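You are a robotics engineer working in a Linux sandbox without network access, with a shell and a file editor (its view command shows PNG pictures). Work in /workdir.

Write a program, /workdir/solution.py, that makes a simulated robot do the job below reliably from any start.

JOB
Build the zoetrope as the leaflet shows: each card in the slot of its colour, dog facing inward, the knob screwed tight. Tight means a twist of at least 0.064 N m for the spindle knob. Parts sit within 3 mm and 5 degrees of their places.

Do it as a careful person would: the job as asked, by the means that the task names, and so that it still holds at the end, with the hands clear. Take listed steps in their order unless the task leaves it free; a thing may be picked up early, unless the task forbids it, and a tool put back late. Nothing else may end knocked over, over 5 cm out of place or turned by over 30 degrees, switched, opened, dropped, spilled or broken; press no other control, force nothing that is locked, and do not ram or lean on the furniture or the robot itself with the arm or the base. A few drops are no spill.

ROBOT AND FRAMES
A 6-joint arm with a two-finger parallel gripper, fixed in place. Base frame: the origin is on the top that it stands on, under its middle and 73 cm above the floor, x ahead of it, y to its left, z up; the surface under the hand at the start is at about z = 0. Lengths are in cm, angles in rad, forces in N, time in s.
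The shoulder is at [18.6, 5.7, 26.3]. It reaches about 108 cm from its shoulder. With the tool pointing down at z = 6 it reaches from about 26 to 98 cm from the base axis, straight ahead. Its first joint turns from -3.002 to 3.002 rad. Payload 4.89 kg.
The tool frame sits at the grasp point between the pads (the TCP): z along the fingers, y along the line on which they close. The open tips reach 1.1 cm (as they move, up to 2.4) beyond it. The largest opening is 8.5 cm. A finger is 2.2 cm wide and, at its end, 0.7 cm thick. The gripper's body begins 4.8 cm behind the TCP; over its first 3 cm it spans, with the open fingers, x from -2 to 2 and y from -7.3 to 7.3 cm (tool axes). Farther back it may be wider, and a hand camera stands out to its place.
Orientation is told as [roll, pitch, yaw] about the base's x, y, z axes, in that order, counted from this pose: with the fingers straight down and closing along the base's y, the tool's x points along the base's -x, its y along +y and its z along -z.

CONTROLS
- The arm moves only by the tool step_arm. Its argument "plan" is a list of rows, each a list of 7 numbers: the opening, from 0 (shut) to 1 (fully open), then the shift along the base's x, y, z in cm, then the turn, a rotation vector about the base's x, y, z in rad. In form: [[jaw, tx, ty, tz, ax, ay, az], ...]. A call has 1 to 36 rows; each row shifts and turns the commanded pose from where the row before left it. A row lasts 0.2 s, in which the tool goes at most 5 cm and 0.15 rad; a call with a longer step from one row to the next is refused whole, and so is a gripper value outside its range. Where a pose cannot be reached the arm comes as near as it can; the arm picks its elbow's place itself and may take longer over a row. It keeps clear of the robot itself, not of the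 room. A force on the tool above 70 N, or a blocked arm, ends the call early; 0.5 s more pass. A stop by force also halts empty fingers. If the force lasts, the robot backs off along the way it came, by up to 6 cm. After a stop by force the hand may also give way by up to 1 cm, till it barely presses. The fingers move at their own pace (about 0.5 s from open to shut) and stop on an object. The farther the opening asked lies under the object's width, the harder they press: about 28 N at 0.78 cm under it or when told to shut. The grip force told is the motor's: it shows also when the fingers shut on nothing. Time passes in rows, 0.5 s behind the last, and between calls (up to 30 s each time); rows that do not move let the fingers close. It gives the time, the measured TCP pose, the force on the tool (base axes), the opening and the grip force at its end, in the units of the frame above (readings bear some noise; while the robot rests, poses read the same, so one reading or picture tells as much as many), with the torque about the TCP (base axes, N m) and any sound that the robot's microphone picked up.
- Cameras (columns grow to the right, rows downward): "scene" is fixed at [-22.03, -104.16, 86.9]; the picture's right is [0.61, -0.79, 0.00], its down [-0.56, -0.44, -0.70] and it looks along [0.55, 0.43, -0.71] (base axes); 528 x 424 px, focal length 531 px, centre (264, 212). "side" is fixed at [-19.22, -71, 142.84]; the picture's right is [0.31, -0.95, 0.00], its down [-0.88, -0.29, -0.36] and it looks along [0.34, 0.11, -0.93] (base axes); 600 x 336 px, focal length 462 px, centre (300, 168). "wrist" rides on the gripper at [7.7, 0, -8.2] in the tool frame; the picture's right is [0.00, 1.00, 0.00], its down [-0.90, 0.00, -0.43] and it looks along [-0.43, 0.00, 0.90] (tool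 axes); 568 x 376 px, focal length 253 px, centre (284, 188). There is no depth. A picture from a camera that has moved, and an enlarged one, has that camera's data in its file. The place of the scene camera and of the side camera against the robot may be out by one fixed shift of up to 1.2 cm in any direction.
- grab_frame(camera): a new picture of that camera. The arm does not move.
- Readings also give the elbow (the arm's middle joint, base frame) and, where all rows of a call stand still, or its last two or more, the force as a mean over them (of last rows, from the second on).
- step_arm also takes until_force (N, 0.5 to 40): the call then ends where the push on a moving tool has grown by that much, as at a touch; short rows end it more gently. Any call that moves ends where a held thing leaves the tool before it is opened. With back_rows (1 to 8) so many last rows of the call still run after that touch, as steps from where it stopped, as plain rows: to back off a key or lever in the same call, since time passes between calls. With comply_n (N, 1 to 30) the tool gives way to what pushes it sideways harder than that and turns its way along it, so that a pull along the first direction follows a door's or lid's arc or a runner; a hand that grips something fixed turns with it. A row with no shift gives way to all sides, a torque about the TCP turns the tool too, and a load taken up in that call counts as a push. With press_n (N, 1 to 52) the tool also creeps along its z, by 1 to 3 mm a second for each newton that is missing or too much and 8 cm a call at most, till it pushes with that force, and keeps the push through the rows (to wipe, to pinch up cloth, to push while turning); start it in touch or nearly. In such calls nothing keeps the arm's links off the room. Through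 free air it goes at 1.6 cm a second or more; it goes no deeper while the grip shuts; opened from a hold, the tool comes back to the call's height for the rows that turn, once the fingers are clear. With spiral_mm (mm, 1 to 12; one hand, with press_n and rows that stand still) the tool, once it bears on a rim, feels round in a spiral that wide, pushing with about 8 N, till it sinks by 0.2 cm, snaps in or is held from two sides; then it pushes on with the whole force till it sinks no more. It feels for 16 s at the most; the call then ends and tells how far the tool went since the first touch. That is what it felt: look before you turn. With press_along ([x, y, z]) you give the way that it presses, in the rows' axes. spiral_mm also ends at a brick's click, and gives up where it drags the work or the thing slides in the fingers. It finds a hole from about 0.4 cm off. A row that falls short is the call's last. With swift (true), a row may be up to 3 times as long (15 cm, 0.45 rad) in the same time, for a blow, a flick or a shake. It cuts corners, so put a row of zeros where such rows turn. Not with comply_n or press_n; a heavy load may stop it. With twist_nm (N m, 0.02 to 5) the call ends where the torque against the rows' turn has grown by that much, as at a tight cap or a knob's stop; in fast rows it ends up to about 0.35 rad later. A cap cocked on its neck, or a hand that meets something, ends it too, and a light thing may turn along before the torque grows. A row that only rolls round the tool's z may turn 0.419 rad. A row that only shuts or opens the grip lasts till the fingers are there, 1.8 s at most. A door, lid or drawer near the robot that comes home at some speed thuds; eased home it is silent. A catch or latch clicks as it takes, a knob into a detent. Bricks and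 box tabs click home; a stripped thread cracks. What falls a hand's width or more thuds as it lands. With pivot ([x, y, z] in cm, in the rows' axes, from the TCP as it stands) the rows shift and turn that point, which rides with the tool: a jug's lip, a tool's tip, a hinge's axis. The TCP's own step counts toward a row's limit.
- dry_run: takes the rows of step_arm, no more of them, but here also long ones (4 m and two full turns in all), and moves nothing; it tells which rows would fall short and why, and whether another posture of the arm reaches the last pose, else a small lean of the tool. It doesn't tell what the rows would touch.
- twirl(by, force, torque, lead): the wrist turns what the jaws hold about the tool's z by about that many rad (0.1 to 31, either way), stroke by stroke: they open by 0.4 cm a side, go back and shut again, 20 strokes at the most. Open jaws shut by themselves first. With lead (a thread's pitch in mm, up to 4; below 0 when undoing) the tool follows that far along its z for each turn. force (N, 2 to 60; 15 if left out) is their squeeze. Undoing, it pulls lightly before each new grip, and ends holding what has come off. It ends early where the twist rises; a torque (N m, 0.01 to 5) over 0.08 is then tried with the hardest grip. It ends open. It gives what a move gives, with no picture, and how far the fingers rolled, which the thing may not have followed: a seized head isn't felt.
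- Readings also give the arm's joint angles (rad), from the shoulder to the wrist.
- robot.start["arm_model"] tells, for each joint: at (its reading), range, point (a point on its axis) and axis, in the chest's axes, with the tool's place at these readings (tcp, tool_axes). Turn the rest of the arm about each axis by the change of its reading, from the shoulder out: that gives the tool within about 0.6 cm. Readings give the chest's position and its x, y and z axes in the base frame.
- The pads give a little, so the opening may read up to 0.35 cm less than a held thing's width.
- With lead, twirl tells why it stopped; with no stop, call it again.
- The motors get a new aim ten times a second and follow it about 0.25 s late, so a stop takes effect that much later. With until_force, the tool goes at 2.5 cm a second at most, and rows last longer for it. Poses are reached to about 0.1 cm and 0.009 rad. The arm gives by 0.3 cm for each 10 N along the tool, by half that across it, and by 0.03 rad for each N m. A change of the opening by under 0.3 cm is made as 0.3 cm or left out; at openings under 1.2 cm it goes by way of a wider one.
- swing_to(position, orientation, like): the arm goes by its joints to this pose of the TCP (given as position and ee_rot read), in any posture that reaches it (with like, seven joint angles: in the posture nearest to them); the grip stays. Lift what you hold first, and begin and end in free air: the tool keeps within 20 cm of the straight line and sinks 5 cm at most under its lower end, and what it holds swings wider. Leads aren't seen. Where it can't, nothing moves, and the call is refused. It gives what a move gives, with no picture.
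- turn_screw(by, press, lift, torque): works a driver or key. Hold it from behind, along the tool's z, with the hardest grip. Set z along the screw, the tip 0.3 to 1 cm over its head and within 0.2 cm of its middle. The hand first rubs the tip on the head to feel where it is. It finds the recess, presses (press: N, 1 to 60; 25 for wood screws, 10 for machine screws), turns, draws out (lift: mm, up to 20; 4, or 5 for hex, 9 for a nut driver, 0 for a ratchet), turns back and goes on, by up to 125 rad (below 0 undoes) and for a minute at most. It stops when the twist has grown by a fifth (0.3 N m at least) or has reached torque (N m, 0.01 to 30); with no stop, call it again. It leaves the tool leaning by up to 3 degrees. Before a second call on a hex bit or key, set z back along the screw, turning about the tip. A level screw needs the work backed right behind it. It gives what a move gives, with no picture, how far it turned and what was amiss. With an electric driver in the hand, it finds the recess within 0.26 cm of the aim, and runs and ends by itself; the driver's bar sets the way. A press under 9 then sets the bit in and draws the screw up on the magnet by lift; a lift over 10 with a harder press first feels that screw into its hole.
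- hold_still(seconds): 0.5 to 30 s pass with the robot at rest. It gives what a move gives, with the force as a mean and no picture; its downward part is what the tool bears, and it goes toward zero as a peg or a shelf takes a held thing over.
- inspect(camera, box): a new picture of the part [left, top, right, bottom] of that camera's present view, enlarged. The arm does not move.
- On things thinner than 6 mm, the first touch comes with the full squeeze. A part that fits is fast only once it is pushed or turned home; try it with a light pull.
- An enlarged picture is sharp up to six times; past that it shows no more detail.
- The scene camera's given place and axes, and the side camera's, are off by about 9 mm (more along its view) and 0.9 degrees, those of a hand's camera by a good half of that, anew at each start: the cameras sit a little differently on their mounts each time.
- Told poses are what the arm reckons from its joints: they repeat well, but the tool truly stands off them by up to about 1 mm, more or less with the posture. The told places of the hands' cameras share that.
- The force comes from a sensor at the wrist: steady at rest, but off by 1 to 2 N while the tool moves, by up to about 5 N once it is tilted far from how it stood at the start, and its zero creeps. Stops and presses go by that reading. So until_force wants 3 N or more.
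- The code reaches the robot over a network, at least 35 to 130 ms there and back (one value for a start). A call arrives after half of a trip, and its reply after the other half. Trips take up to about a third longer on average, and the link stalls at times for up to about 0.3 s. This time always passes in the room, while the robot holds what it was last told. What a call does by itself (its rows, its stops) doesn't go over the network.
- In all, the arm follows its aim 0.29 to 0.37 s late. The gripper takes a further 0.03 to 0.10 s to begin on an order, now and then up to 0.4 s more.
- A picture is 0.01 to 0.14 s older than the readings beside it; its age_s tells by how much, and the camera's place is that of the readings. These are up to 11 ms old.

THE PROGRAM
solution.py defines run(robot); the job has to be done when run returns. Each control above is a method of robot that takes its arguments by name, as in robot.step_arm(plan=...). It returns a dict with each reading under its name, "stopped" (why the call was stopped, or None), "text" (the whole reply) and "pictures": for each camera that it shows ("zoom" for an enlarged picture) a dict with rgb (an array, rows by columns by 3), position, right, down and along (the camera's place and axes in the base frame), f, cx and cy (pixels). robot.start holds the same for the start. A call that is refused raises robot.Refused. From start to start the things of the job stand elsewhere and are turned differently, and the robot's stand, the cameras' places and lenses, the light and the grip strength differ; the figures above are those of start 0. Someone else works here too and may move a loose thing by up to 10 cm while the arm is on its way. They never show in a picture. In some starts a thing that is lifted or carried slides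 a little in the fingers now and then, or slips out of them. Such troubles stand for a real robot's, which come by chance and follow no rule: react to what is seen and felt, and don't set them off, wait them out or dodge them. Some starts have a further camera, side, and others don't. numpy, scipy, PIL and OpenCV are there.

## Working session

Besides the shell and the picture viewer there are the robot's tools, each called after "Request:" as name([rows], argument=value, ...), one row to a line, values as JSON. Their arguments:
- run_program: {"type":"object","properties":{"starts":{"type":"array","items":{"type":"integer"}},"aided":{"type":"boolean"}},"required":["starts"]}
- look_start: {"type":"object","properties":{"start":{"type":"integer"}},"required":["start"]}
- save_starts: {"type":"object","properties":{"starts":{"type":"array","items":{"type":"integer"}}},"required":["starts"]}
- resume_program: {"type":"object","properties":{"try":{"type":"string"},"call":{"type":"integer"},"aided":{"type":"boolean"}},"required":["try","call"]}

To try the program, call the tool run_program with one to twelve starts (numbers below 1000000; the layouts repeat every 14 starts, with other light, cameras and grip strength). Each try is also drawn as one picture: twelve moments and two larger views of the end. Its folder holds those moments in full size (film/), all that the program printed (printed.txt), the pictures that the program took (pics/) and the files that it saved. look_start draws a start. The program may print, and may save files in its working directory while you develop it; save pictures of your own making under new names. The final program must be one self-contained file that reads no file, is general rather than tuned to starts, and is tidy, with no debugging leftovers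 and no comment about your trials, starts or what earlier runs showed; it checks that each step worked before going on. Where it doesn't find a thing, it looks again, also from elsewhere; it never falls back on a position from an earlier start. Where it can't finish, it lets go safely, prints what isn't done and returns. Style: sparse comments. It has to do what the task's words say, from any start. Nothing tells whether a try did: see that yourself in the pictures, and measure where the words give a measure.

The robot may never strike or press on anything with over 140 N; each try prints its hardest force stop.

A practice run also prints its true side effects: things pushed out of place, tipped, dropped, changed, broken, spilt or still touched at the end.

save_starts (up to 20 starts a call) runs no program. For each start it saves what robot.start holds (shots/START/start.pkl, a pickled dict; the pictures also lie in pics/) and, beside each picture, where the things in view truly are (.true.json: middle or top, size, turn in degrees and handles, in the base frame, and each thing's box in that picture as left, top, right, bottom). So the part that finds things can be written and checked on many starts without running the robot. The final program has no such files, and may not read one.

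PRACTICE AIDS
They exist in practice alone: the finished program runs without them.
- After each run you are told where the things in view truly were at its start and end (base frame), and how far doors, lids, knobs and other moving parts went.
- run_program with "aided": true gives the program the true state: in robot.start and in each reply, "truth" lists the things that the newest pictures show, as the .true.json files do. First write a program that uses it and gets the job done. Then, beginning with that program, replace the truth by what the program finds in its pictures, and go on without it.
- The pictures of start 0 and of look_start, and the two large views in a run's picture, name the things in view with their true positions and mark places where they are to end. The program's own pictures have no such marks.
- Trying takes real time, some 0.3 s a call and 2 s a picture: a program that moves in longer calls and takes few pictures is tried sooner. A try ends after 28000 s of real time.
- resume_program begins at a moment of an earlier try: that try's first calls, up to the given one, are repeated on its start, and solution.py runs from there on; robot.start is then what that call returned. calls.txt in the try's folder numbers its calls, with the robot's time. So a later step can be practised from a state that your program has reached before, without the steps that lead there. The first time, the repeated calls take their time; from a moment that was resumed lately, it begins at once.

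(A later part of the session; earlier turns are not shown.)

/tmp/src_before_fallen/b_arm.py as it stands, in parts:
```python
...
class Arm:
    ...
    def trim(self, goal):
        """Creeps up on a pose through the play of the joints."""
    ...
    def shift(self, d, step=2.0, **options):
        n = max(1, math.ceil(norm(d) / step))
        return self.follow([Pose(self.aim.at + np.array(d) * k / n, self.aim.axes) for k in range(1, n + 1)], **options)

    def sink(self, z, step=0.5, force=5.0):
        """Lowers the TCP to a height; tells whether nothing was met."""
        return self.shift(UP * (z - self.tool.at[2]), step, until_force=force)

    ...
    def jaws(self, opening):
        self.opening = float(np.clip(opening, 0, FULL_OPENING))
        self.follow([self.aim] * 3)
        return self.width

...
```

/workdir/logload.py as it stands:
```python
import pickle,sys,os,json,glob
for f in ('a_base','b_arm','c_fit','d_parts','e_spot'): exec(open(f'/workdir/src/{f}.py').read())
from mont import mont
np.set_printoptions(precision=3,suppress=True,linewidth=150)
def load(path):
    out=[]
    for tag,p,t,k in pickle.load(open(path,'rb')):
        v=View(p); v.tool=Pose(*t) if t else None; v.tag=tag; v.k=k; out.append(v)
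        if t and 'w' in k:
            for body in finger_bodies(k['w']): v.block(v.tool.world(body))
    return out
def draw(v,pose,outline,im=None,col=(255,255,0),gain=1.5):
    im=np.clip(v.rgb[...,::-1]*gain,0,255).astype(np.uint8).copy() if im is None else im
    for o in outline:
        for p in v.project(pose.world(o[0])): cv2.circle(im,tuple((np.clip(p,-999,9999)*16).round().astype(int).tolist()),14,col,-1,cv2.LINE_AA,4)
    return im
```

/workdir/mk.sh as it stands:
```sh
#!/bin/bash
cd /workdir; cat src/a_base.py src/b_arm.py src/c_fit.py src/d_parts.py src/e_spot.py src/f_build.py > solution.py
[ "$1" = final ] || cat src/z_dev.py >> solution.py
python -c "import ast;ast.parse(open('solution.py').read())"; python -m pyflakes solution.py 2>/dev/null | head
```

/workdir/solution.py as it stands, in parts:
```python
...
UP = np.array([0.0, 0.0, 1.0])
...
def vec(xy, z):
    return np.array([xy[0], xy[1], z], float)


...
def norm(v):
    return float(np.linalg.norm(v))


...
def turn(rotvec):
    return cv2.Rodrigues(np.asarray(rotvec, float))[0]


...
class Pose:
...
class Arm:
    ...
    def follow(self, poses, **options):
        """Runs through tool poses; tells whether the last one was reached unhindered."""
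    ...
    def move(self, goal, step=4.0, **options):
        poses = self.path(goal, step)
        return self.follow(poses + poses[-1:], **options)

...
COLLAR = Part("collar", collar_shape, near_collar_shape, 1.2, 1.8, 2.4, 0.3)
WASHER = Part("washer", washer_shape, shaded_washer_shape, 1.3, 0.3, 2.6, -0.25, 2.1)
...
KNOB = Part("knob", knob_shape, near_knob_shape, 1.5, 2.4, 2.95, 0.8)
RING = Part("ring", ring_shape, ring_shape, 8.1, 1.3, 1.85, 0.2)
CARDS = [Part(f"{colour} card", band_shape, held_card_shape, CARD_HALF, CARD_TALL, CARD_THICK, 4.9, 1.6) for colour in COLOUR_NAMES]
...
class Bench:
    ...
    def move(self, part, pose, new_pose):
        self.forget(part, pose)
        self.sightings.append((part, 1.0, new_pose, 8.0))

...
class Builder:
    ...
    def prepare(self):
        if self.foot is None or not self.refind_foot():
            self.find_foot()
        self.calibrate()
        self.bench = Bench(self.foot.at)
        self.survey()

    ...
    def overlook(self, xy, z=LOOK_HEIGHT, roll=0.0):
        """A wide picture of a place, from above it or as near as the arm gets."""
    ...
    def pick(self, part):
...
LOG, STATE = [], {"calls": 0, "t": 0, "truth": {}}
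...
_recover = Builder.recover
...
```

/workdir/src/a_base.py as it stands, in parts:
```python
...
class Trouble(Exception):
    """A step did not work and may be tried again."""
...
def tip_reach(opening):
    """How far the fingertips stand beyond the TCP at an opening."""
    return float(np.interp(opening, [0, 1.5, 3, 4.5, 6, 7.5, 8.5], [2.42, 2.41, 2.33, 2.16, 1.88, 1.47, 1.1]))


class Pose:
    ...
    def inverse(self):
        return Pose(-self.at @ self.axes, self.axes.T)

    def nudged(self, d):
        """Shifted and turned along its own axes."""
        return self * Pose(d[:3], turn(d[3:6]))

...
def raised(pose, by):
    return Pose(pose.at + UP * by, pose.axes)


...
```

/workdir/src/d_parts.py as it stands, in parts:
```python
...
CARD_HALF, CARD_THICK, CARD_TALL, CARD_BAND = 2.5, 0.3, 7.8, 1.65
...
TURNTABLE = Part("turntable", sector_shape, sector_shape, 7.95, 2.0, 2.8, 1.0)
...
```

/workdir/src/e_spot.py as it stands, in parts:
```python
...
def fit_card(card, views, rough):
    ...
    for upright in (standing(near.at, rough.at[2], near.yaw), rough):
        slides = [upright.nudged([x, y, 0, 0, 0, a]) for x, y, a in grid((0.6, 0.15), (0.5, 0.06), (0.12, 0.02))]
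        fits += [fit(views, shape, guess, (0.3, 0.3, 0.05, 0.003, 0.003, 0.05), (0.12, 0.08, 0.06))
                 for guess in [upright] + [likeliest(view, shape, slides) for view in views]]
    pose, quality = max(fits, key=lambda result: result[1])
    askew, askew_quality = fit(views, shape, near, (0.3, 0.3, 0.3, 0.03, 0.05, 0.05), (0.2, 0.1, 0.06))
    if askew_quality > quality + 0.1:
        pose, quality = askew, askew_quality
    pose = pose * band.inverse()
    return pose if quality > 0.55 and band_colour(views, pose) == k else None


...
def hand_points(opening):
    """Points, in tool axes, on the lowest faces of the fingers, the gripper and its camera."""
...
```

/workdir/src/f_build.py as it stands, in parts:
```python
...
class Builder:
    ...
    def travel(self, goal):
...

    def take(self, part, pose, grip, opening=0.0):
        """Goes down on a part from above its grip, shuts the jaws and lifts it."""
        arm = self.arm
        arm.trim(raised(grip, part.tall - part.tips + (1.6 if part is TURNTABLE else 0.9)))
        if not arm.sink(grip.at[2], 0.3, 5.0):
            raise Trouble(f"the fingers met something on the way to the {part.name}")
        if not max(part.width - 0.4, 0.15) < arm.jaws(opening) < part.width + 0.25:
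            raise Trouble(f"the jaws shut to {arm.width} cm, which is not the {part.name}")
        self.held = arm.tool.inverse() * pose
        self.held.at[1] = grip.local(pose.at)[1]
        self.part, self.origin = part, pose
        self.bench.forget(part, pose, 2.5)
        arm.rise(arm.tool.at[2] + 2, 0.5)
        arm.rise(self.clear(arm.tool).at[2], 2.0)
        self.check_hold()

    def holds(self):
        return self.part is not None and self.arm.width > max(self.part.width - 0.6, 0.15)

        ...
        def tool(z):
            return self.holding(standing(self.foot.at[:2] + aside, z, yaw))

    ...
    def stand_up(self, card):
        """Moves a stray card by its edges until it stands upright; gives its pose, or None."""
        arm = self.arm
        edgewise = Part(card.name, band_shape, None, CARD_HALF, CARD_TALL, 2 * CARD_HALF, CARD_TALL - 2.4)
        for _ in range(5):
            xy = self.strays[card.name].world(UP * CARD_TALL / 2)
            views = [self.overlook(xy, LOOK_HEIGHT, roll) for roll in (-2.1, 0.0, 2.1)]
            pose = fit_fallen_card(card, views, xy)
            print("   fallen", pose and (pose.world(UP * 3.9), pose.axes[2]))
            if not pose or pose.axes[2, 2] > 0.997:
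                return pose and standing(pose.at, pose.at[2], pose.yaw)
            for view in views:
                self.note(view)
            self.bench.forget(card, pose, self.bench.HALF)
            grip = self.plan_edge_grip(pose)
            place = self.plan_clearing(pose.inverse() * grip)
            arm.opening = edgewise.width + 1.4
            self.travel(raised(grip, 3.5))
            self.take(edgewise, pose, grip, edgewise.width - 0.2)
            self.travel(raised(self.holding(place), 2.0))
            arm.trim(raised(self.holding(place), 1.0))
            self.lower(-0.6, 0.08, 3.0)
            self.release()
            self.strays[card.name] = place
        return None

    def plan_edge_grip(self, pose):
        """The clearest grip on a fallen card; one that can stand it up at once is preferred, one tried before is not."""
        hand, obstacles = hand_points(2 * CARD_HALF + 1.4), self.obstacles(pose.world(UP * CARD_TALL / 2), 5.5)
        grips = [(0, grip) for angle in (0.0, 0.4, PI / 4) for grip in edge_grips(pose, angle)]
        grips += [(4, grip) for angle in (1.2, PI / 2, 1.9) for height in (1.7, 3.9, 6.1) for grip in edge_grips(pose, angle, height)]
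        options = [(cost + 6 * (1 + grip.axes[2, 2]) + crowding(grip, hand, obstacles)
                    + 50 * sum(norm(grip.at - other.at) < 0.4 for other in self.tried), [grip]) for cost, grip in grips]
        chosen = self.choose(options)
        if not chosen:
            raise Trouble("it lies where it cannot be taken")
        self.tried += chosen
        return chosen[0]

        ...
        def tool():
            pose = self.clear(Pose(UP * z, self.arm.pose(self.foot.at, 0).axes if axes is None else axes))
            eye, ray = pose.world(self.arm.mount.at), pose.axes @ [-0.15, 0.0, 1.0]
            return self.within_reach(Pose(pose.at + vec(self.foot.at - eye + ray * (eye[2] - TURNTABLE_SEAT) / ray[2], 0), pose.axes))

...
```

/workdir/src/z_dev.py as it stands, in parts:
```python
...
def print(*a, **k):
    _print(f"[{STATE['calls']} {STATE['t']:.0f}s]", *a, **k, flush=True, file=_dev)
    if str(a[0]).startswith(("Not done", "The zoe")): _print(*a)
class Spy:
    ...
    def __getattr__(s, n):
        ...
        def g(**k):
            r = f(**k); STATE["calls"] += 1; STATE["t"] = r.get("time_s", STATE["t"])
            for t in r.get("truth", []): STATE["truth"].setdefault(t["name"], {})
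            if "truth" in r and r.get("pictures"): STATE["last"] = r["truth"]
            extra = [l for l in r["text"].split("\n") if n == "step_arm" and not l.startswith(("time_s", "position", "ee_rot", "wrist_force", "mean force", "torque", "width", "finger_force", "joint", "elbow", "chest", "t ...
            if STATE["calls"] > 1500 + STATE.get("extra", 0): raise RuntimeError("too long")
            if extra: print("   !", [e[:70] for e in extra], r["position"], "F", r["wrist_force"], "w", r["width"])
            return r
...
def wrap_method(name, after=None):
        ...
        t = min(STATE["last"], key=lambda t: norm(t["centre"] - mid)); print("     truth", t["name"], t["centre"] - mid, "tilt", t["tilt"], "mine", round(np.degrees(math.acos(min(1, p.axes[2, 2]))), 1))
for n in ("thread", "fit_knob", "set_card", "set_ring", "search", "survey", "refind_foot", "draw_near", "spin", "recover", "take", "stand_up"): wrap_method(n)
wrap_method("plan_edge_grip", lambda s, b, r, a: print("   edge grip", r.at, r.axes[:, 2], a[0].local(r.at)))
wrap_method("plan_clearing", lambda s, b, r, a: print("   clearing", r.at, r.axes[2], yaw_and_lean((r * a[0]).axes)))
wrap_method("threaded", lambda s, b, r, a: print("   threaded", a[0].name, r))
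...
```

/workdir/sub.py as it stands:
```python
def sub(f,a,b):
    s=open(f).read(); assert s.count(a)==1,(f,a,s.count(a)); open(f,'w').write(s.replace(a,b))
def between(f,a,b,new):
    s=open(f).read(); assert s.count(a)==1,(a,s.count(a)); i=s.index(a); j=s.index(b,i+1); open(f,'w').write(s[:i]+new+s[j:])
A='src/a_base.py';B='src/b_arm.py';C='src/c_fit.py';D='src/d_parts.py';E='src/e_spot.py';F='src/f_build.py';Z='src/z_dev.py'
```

```bash
cd /workdir; cut -c1-200 runs/037_start54/dev.txt | grep -v "fit " | head -70
```

```text
[2 0s]  > refind_foot
[8 616s]  > survey
[21 632s]  > set_card 1
[21 632s]  > stand_up orange card
[30 649s]    fallen (array([ 63.25, -28.51,   0.1 ]), array([-0.03,  1.  ,  0.02]))
[31 649s]    edge grip [ 63.69 -28.21   2.45] [-0.28 -0.19 -0.94] [-0.03  2.36  3.41]
[32 649s]    clearing [ 39.72 -48.82   0.15] [ 0.  1. -0.] (3.141592653589793, array([ 0.33, -0.  ]))
[34 660s]  > take orange card [ 66.25 -26.03   0.04] [ 63.69 -28.21   2.45] 4.8
[41 670s]    ! ['stops so far: 1, the hardest at 70 N', 'stopped in row 3: the force on the tool passed its limit at 70 N (the '] [63.71, -28.25, 2.59] F [-1.0, -1.2, 2.5] w 4.8
[42 672s]    ! ['stops so far: 1, the hardest at 70 N'] [63.74, -28.27, 4.61] F [-0.8, -1.6, 0.0] w 4.8
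[43 674s]    ! ['stops so far: 1, the hardest at 70 N'] [63.71, -28.25, 19.0] F [-1.1, -2.0, 0.0] w 4.8
[44 681s]    ! ['stops so far: 1, the hardest at 70 N'] [43.29, -48.71, 18.93] F [0.9, 0.5, -1.1] w 4.8
[45 688s]    ! ['stops so far: 1, the hardest at 70 N'] [43.24, -48.73, 4.8] F [0.2, 0.4, -0.4] w 4.8
[46 689s]    ! ['stops so far: 1, the hardest at 70 N'] [43.11, -48.78, 3.56] F [0.6, 0.6, 0.0] w 4.8
[47 690s]    ! ['stops so far: 1, the hardest at 70 N'] [43.21, -48.83, 3.67] F [0.2, 0.6, -0.4] w 4.8
[48 691s]    ! ['stops so far: 1, the hardest at 70 N'] [43.08, -48.89, 3.66] F [0.7, 0.7, -0.5] w 4.8
[49 692s]    ! ['stops so far: 1, the hardest at 70 N'] [43.22, -48.81, 3.66] F [0.3, 0.5, -0.4] w 4.8
[50 693s]    ! ['stops so far: 1, the hardest at 70 N'] [43.09, -48.8, 3.67] F [0.1, 0.4, -0.3] w 4.8
[51 694s]    ! ['stops so far: 1, the hardest at 70 N'] [43.16, -48.92, 3.56] F [0.2, 0.9, -0.8] w 4.8
[52 698s]    ! ['stops so far: 1, the hardest at 70 N', 'stopped in row 17: the force on the tool changed by as much as was ask'] [43.14, -48.89, 2.42] F [0.0, 0.5, -0.2] w 4.8
[52 698s]      lower -0.6 False -0.09 [ 0.   0.5 -0.2]
[53 700s]    ! ['stops so far: 1, the hardest at 70 N'] [43.14, -48.9, 2.42] F [0.2, 0.8, -0.7] w 6.07
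[54 701s]    ! ['stops so far: 1, the hardest at 70 N'] [43.14, -48.88, 4.87] F [0.0, 0.2, -1.2] w 6.07
[55 702s]    ! ['stops so far: 1, the hardest at 70 N'] [43.15, -48.88, 16.47] F [0.3, 0.1, -1.1] w 6.07
[57 704s]    ! ['stops so far: 1, the hardest at 70 N'] [44.74, -45.98, 21.94] F [0.1, -1.1, 0.1] w 8.47
[60 708s]    ! ['stops so far: 1, the hardest at 70 N'] [44.75, -46.0, 21.9] F [-0.4, -0.4, -0.2] w 8.47
[63 713s]    ! ['stops so far: 1, the hardest at 70 N'] [44.75, -46.02, 22.13] F [-0.1, -0.4, -0.3] w 8.47
[64 713s]    fallen None
[64 713s]  > search orange card
[66 717s]    ! ['stops so far: 1, the hardest at 70 N'] [36.02, -14.82, 26.02] F [0.2, -0.9, -1.2] w 8.47
[69 720s]    ! ['stops so far: 1, the hardest at 70 N'] [71.39, -32.65, 25.98] F [-0.7, 0.3, -0.3] w 8.47
[72 722s]    ! ['stops so far: 1, the hardest at 70 N'] [66.2, -26.47, 26.04] F [0.3, -0.8, -0.8] w 8.47
[75 724s]    ! ['stops so far: 1, the hardest at 70 N'] [67.58, -35.8, 25.95] F [0.0, 0.0, -0.6] w 8.47
[78 727s]    ! ['stops so far: 1, the hardest at 70 N'] [43.46, -16.69, 25.96] F [-0.3, -1.0, -0.8] w 8.47
[79 727s]  > survey
[81 732s]    ! ['stops so far: 1, the hardest at 70 N'] [50.85, -31.63, 33.97] F [-0.6, -0.1, -0.7] w 8.47
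[84 736s]    ! ['stops so far: 1, the hardest at 70 N'] [50.93, -31.28, 33.94] F [-0.1, -0.8, -0.2] w 8.47
[87 740s]    ! ['stops so far: 1, the hardest at 70 N'] [50.8, -31.45, 33.98] F [0.1, -0.1, -0.6] w 8.47
[90 744s]    ! ['stops so far: 1, the hardest at 70 N'] [50.81, -31.46, 33.98] F [-0.1, -1.0, 0.0] w 8.47
[94 751s]    ! ['stops so far: 1, the hardest at 70 N'] [36.34, -37.53, 24.06] F [-0.1, -0.6, -0.3] w 8.47
[97 753s]    ! ['stops so far: 1, the hardest at 70 N'] [31.24, -33.34, 23.99] F [0.1, -0.9, 0.2] w 8.47
[98 753s]  > search orange card
[100 755s]    ! ['stops so far: 1, the hardest at 70 N'] [38.47, -39.91, 26.02] F [-0.5, -0.3, 0.1] w 8.47
[103 760s]    ! ['stops so far: 1, the hardest at 70 N'] [35.69, -14.52, 26.05] F [0.1, -1.1, 0.0] w 8.47
[106 763s]    ! ['stops so far: 1, the hardest at 70 N'] [71.41, -32.52, 26.0] F [-0.9, -0.3, -0.3] w 8.47
[109 766s]    ! ['stops so far: 1, the hardest at 70 N'] [34.45, -19.6, 26.03] F [-0.2, -0.4, -0.7] w 8.47
[112 770s]    ! ['stops so far: 1, the hardest at 70 N'] [66.27, -26.41, 25.98] F [-0.2, 0.0, -0.5] w 8.47
[115 771s]    ! ['stops so far: 1, the hardest at 70 N'] [67.66, -35.69, 26.02] F [-0.4, 0.1, -0.1] w 8.47
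[118 774s]    ! ['stops so far: 1, the hardest at 70 N'] [43.56, -16.5, 25.97] F [0.2, -0.3, 0.1] w 8.47
[119 774s]  > survey
[121 779s]    ! ['stops so far: 1, the hardest at 70 N'] [50.77, -31.32, 33.98] F [-0.3, -0.5, -0.3] w 8.47
[124 783s]    ! ['stops so far: 1, the hardest at 70 N'] [50.83, -31.33, 33.94] F [-0.5, -0.4, -0.8] w 8.47
[127 787s]    ! ['stops so far: 1, the hardest at 70 N'] [50.83, -31.34, 33.96] F [-0.4, -0.6, -0.3] w 8.47
[130 791s]    ! ['stops so far: 1, the hardest at 70 N'] [50.84, -31.35, 33.93] F [-0.5, -0.9, -0.3] w 8.47
[134 796s]    ! ['stops so far: 1, the hardest at 70 N'] [67.08, -42.88, 29.9] F [-0.3, -0.5, 0.1] w 8.47
[137 800s]    ! ['stops so far: 1, the hardest at 70 N'] [62.31, -15.01, 30.05] F [-0.2, -1.4, -0.3] w 8.47
[140 802s]    ! ['stops so far: 1, the hardest at 70 N'] [47.45, -11.67, 30.02] F [-0.1, -0.9, -0.2] w 8.47
[143 811s]    ! ['stops so far: 1, the hardest at 70 N'] [37.41, -18.18, 30.0] F [0.3, -0.4, -0.3] w 8.47
[144 813s]    ! ['stops so far: 1, the hardest at 70 N'] [34.4, -19.94, 30.08] F [-0.1, -0.7, -0.3] w 8.47
[147 816s]    ! ['stops so far: 1, the hardest at 70 N'] [32.92, -34.62, 30.03] F [-0.2, -0.4, -0.6] w 8.47
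[150 819s]    ! ['stops so far: 1, the hardest at 70 N'] [42.21, -43.75, 30.04] F [-0.5, -0.5, 0.0] w 8.47
[153 821s]    ! ['stops so far: 1, the hardest at 70 N'] [54.23, -51.22, 30.0] F [-0.3, -0.1, -0.1] w 8.47
[158 824s]    ! ['stops so far: 1, the hardest at 70 N'] [75.4, -48.72, 30.05] F [-0.9, -0.9, -0.4] w 8.47
[161 827s]    ! ['stops so far: 1, the hardest at 70 N'] [86.23, -25.29, 30.03] F [-0.4, -1.2, -0.6] w 8.47
[164 831s]    ! ['stops so far: 1, the hardest at 70 N'] [44.43, 3.97, 30.01] F [0.2, -1.2, -0.3] w 8.47
[168 839s]    ! ['stops so far: 1, the hardest at 70 N'] [28.3, -9.06, 29.99] F [0.2, -0.3, -0.2] w 8.47
[169 842s]    ! ['stops so far: 1, the hardest at 70 N'] [23.65, -12.35, 30.05] F [-0.1, -0.3, -0.2] w 8.47
[172 844s]    ! ['stops so far: 1, the hardest at 70 N'] [32.63, -34.59, 29.98] F [-0.6, -0.4, -0.8] w 8.47
[175 848s]    ! ['stops so far: 1, the hardest at 70 N'] [55.45, -57.27, 30.09] F [-0.6, -0.6, -0.2] w 8.47
[176 848s] Trouble with orange: the orange card is nowhere to be seen
```

```bash
cd /workdir; sed -n 472,486p runs/037_start54/calls.txt | cut -c1-420; ls runs | tail -12; cat runs/033*/dev.txt | grep -v "fit " | cut -c1-220 | head -40
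```

```text
472 652.4 s dry_run
473 654.7 s step_arm
474 659.8 s step_arm
475 660.9 s step_arm
476 662.0 s step_arm
477 663.0 s step_arm
478 664.2 s step_arm
479 665.2 s step_arm
480 668.3 s step_arm
481 669.9 s step_arm
482 671.5 s step_arm
483 673.8 s step_arm
484 681.1 s step_arm
485 687.6 s step_arm
486 688.6 s step_arm
028_start65
029_start55
030_start55
031_start55
032_start54
033_start54
034_start54
034_start61
034_start62
035_start54
036_start54
037_start54
[12 631s]    ! ['stopped in row 17: the force on the tool changed by as much as was ask'] [63.33, -28.46, 1.82] F [-0.3, -0.1, 0.4] w 6.45
[13 631s] down w 6.45 0.4 [ 63.33 -28.46   1.82] [-0.3 -0.1  0.4] [([63.3, -28.4, 0.2], -50.0, 90, [5.0, 0.3, 7.8])]
[21 639s] shut w 4.99 18.1 [ 63.28 -28.31   2.15] [-0.7  0.6  1.6] [([63.2, -28.3, 0.2], -50.0, 90, [5.0, 0.3, 7.8])]
[23 643s] up w 4.99 18.2 [ 63.28 -28.33  17.96] [-0.2 -0.2 -0.6] [([63.2, -28.4, 16.0], -50.0, 90, [5.0, 0.3, 7.8])]
[26 659s]    ! ['stopped in row 19: the force on the tool changed by as much as was ask'] [55.01, -50.05, 2.13] F [0.1, -0.1, 0.8] w 4.99
[27 659s] laid w 4.99 17.9 [ 55.01 -50.05   2.13] [ 0.1 -0.1  0.8] [([54.9, -50.1, 0.2], -50.0, 90, [5.0, 0.3, 7.8])]
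[30 662s] free w 6.4 0.0 [ 54.98 -50.06  12.04] [ 0.  -0.9 -0.9] []
[30 662s] camera up? [-0.54 -0.45 -0.71] 1.7248526813277874
[30 662s] camera up? [0.54 0.45 0.71] -1.416739972262004
[40 685s]    ! ['stopped in row 16: the force on the tool changed by as much as was ask'] [52.44, -52.24, 2.1] F [1.0, 1.3, 0.0] w 6.45
[41 685s] down2 w 6.45 0.0 [ 52.44 -52.24   2.1 ] [1.  1.3 0. ] [([55.0, -50.1, 0.2], -50.0, 90, [5.0, 0.3, 7.8])]
[49 693s] shut2 w 4.99 17.7 [ 52.36 -52.16   2.3 ] [ 1.2  0.8 -0.7] [([55.0, -50.0, 0.2], -50.0, 90, [5.0, 0.3, 7.8])]
[51 698s] up2 w 4.99 18.3 [ 52.39 -52.12  19.93] [ 0.8  1.1 -1.2] [([55.0, -50.0, 17.8], -50.0, 90, [5.0, 0.3, 7.8])]
[53 701s] turned w 4.99 18.1 [ 52.38 -52.2   19.78] [-2.7 -2.9 -0.4] [([50.8, -53.6, 16.4], -50.0, 1, [5.0, 0.3, 7.8])]
[56 716s]    ! ['stopped in row 29: the force on the tool changed by as much as was ask'] [52.42, -52.2, 7.31] F [-1.9, -3.1, 0.7] w 4.99
[57 716s] stood w 4.99 18.1 [ 52.42 -52.2    7.31] [-1.9 -3.1  0.7] [([50.9, -53.6, 3.9], -50.0, 1, [5.0, 0.3, 7.8])]
[60 720s] end w 6.4 0.1 [ 52.35 -52.1   16.06] [-2.1 -3.4 -0.3] []
```

```bash
cd /workdir; python - <<'EOF'
from sub import *
between(F,'''    def take(self, part, pose, grip, opening=0.0):''','''        self.held = arm.tool.inverse() * pose
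        self.held.at[1]''','''    def take(self, part, pose, grip):
        """Goes down on a part from above its grip, and lifts it."""
        self.arm.trim(raised(grip, part.tall - part.tips + (1.6 if part is TURNTABLE else 0.9)))
        if not self.arm.sink(grip.at[2], 0.3, 5.0):
            raise Trouble(f"the fingers met something on the way to the {part.name}")
        self.lift(part, pose, grip)

    def take_lightly(self, part, pose, grip):
        """Takes a thin part by its edges, with the fingertips felt down to what it lies on."""
        arm = self.arm
        arm.opening = part.width + 1.0
        self.travel(raised(grip, 3.5))
        arm.trim(raised(grip, 3.0))
        if not (arm.sink(grip.at[2] + 0.6, 0.3, 4.0) and arm.sink(grip.at[2] - 0.5, 0.06, 3.0)):
            if arm.tool.at[2] > grip.at[2] + 0.3:
                raise Trouble(f"the fingers met something on the way to the {part.name}")
            arm.shift(grip.axes[:, 2] * (tip_reach(arm.opening) - tip_reach(part.width)))
        for spare in (0.6, 0.25):
            arm.jaws(part.width + spare)
        self.lift(part, pose, grip, part.width - 0.2)

    def lift(self, part, pose, grip, opening=0.0):
        arm = self.arm
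        if not max(part.width - 0.4, opening + 0.13) < arm.jaws(opening) < part.width + 0.25:
            raise Trouble(f"the jaws shut to {arm.width} cm, which is not the {part.name}")
''')
sub(F,"self.arm.width > max(self.part.width - 0.6, 0.15)","self.arm.width > max(self.part.width - 0.6, self.arm.opening + 0.13)")
sub(F,'''            arm.opening = edgewise.width + 1.4
            self.travel(raised(grip, 3.5))
            self.take(edgewise, pose, grip, edgewise.width - 0.2)
''','''            self.take_lightly(edgewise, pose, grip)
''')
s=open(F).read().replace("hand_points(2 * CARD_HALF + 1.4)","hand_points(2 * CARD_HALF + 1.0)"); open(F,'w').write(s)
sub(E,'''            pose = pose * band
            if quality + match[i]''','''            up = pose.axes[2] * (np.abs(pose.axes[2]) > 0.06)
            pose = pose.nudged([0, 0, 0, *np.cross(up, pose.axes[2])]) * band
            if quality + match[i]''')
sub(Z,'"elbow", "chest", "truth"))]','"elbow", "chest", "truth", "stops so far"))]')
sub(Z,'"take", "stand_up")','"take", "stand_up", "take_lightly")')
sub(Z,'wrap_method("plan_clearing"','wrap_method("lift", lambda s, b, r, a: print("   lifted", s.arm.width))\nwrap_method("plan_clearing"')
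EOF
python res.py 028_start54 'arm.rise(22); wheel_on(); survey()
b.brought.add(CARDS[0])
b.strays["orange card"] = standing((62.0, -26.0), 1.6)
b.search = None
print("RESULT", b.attempt("orange", b.set_card, b.card_stands, 1))'
```

```text
(no output)
```

Request:
resume_program(try="028_start54", call=440, aided=true)

```text
start 54: the program ran to its end; ended at 996 s after 227 calls; force stops 0; side effects: none; picture: runs/038_start54/film.png
truly, at the start (base frame, cm): zoetrope foot middle [50.8, -31.4, 4.1], turned -49.0 degrees; picture card middle [44.1, -14.5, 5.5], turned -14.0 degrees; picture card middle [67.8, -25.0, 5.5], turned -50.0 degrees; picture card middle [37.6, -7.7, 5.5], turned -14.0 degrees; picture card middle [76.8, -27.8, 5.5], turned -50.0 degrees; picture card middle [36.3, -12.5, 5.5], turned -14.0 degrees; picture card middle [71.7, -21.7, 5.5], turned -50.0 degrees; picture card middle [73.0, -31.1, 5.5], turned -50.0 degrees; picture card middle [45.3, -9.7, 5.5], turned -14.0 degrees; slotted turntable middle [94.5, -46.1, 1.4], turned 64.0 degrees; rim ring middle [25.9, 7.9, 0.7], turned -79.0 degrees; bearing collar middle [34.9, -26.9, 0.9], turned -1.0 degrees; nylon washer middle [65.4, -38.7, 2.3], turned 127.0 degrees; nylon washer middle [68.8, -43.1, 2.3], turned 127.0 degrees; spindle knob middle [50.9, -5.3, 1.2], turned 123.0 degrees; card rack middle [40.8, -11.1, 1.5], turned -14.0 degrees
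truly, at the end (base frame, cm): zoetrope foot middle [50.8, -31.4, 4.1], turned -59.0 degrees; picture card middle [46.5, -26.2, 8.6], turned 40.0 degrees; picture card middle [51.4, -24.5, 8.6], turned -5.0 degrees; picture card middle [37.6, -7.7, 5.5], turned -14.0 degrees; picture card middle [76.8, -27.8, 5.5], turned -50.0 degrees; picture card middle [36.3, -12.5, 5.5], turned -15.0 degrees; picture card middle [71.6, -21.7, 5.5], turned -50.0 degrees; picture card middle [73.0, -31.1, 5.5], turned -50.0 degrees; picture card middle [45.3, -9.7, 5.5], turned -14.0 degrees; slotted turntable middle [50.8, -31.4, 5.5], turned 40.0 degrees; rim ring middle [25.9, 7.9, 0.7], turned -79.0 degrees; nylon washer middle [50.8, -31.4, 7.1], turned 113.0 degrees; spindle knob middle [50.8, -31.4, 8.5], turned -43.0 degrees; peg block middle [67.1, -40.9, 1.3], turned -53.0 degrees; card rack middle [72.3, -26.4, 1.5], turned -50.0 degrees; card rack middle [40.8, -11.1, 1.5], turned -14.0 degrees
```

```bash
cd /workdir; cut -c1-200 runs/038_start54/dev.txt | grep -v "fit " | head -70
```

```text
[2 0s]  > refind_foot
[8 616s]  > survey
[21 632s]  > set_card 1
[21 632s]  > stand_up orange card
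[30 649s]    fallen (array([ 63.24, -28.5 ,   0.28]), array([-0.,  1.,  0.]))
[31 649s]    edge grip [ 63.63 -28.18   2.35] [-0.25 -0.21 -0.95] [-0.    2.07  3.39]
[32 649s]    clearing [ 36.2  -23.47   0.15] [-0.  1. -0.] (0.5235987755982988, array([-0.29, -0.16]))
[32 649s]  > take_lightly orange card [ 66.25 -26.02   0.28] [ 63.63 -28.18   2.35]
[42 672s]    ! ['stopped in row 15: the force on the tool changed by as much as was ask'] [63.69, -28.12, 2.18] F [-1.4, -1.2, 1.2] w 6.05
[48 682s]    lifted 4.99
[57 702s]    ! ['stopped in row 14: the force on the tool changed by as much as was ask'] [33.31, -25.17, 2.39] F [-0.9, -1.2, -0.2] w 4.99
[57 702s]      lower -0.6 False 0.25 [-0.9 -1.2 -0.2]
[69 722s]    fallen (array([ 32.79, -25.45,   0.34]), array([-0.,  1.,  0.]))
[70 722s]    edge grip [ 29.93 -27.11   2.28] [ 0.61  0.36 -0.71] [-0.    1.94  7.21]
[71 722s]    clearing [ 35.82 -39.82   0.  ] [-0.  0.  1.] (-0.5235987755982991, array([ 0.68, -0.39]))
[71 722s]  > take_lightly orange card [ 36.16 -23.49   0.34] [ 29.93 -27.11   2.28]
[81 748s]    ! ['stopped in row 16: the force on the tool changed by as much as was ask'] [29.94, -27.1, 2.12] F [0.9, 0.9, -0.3] w 6.01
[87 757s]    lifted 4.99
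[96 778s]    ! ['stopped in row 14: the force on the tool changed by as much as was ask'] [34.21, -38.81, 7.4] F [-0.4, 0.1, -1.2] w 4.99
[96 778s]      lower -0.6 False 0.02 [-0.4  0.1 -1.2]
[108 797s]    fallen (array([ 32.28, -37.68,   0.24]), array([0., 1., 0.]))
[110 797s]    edge grip [ 34.18 -38.79   2.11] [-0. -0. -1.] [0.   1.87 1.7 ]
[111 797s]    clearing [ 40.24 -45.67   0.15] [-0.  1.  0.] (2.6179938779914944, array([-0.,  0.]))
[111 797s]  > take_lightly orange card [ 35.65 -39.64   0.24] [ 34.18 -38.79   2.11]
[121 820s]    ! ['stopped in row 15: the force on the tool changed by as much as was ask'] [34.21, -38.89, 1.94] F [-0.3, -0.9, 0.6] w 6.01
[127 829s]    lifted 4.99
[132 847s]    ! ['stopped in row 14: the force on the tool changed by as much as was ask'] [41.74, -46.51, 2.15] F [0.3, -0.5, 0.0] w 4.99
[132 847s]      lower -0.6 False 0.25 [ 0.3 -0.5  0. ]
[144 862s]    fallen (array([ 43.72, -47.68,   0.3 ]), array([0., 1., 0.]))
[145 862s]    edge grip [ 46.58 -49.34   2.28] [-0.61  0.35 -0.71] [0.   1.98 7.21]
[147 862s]    clearing [ 34.02 -35.62  -0.  ] [ 0. -0.  1.] (-1.5707963267948966, array([-0.  , -0.79]))
[147 862s]  > take_lightly orange card [ 40.34 -45.73   0.3 ] [ 46.58 -49.34   2.28]
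[154 881s]    ! ['stopped in row 16: the force on the tool changed by as much as was ask'] [46.67, -49.3, 2.13] F [-0.5, -2.7, 0.9] w 6.05
[160 890s]    lifted 4.99
[169 911s]    ! ['stopped in row 16: the force on the tool changed by as much as was ask'] [34.0, -33.54, 7.42] F [-2.0, -2.2, -0.2] w 4.99
[169 911s]      lower -0.6 False 0.0 [-2.  -2.2 -0.2]
[181 928s]    fallen (array([ 33.94, -35.85,   3.95]), array([0., 0., 1.]))
[193 946s]  > take orange card [ 33.95 -35.6    0.04] [ 33.97 -35.6    7.35]
[203 962s]    lifted 0.29
[207 967s]      hold change [-0.   -0.    0.05] [ 0.    0.24 -0.  ] w 0.29
[207 967s]      truth picture card [-0.03 -0.01 -0.02] tilt 0 mine 0.1
[212 977s]      lower 6.8 True 6.71 [ 0.1 -0.7 -0.2]
[219 988s]      lower 5.25 True 5.17 [-0.2 -0.9 -0.1]
[220 990s]    ! ['stopped in row 10: the force on the tool changed by as much as was ask'] [51.31, -24.65, 11.85] F [-0.1, -0.6, 0.7] w 0.29
[220 990s]      lower 3.73 False 4.48 [-0.1 -0.6  0.7]
[227 996s]    card check 1 [ 0.02 -0.24 -0.01]
[227 996s] RESULT True
```

```bash
cd /workdir; cat > src/x_drop2.py <<'EOF'

STATE["extra"] = 4000
_rng = np.random.default_rng(int(_time.time()) % 100000)
_take = Builder.take
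_dropped = {}
def take(self, part, pose, grip):
    _take(self, part, pose, grip)
    if _dropped.get(part, 0) >= DROPS.get(part.name.split()[-1], 0) or (part in CARDS and _rng.uniform() > 0.5): 
        _dropped[part] = 9
        return
    _dropped[part] = _dropped.get(part, 0) + 1
    arm = self.arm
    way = self.foot.at[:2] - pose.at[:2]
    d = way / norm(way) * _rng.choice([0, _rng.uniform(0, 1) * max(norm(way) - 9, 1)], p=[0.3, 0.7])
    goal = Pose(arm.tool.at + vec(d, 0), turn(UP * _rng.uniform(-0.3, 0.3) * (norm(d) > 0)) @ arm.tool.axes)
    arm.move(goal, 2.5)
    w = arm.width
    arm.opening = w + 0.5
    arm.follow([Pose(arm.aim.at + vec(d / max(norm(d), 1) * k * 0.8, 0), arm.aim.axes) for k in range(1, 4)])
    arm.jaws(0.0)
    print("DROPPED", part.name, "from", pose.at, "at", arm.tool.at)
    raise Trouble("it slipped out of the fingers")
Builder.take = take
def recover(self):
    part = self.part
    _recover(self)
    if part:
        self.overlook(self.arm.tool.at); LOG[-1][3]["drop"] = part.name
        for t in STATE.get("last", []):
            if norm(np.array(t["centre"][:2]) - self.arm.tool.at[:2]) < 20 and part.name.split()[-1] in t["name"] and "rack" not in t["name"] and (t["tilt"] > 4 or part not in CARDS): print("   NOTE after", part.name, "|", t["name"], t["centre"], t["tilt"])
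Builder.recover = recover
EOF
./mk.sh; cat src/x_drop2.py >> solution.py; cat >> solution.py <<'EOF'
DROPS = {"collar": 1, "washer": 1, "knob": 1, "turntable": 1, "ring": 1}
def build(self):
    self.prepare()
    for part in (COLLAR, WASHER, KNOB, RING, TURNTABLE, WASHER):
        _dropped[part] = 0
        if part is RING: self.top = 12.5
        try: self.pick(part)
        except Trouble as e: print("T", e)
        self.recover(); self.top = 9.7
Builder.build = build
EOF
```

```text
(no output)
```

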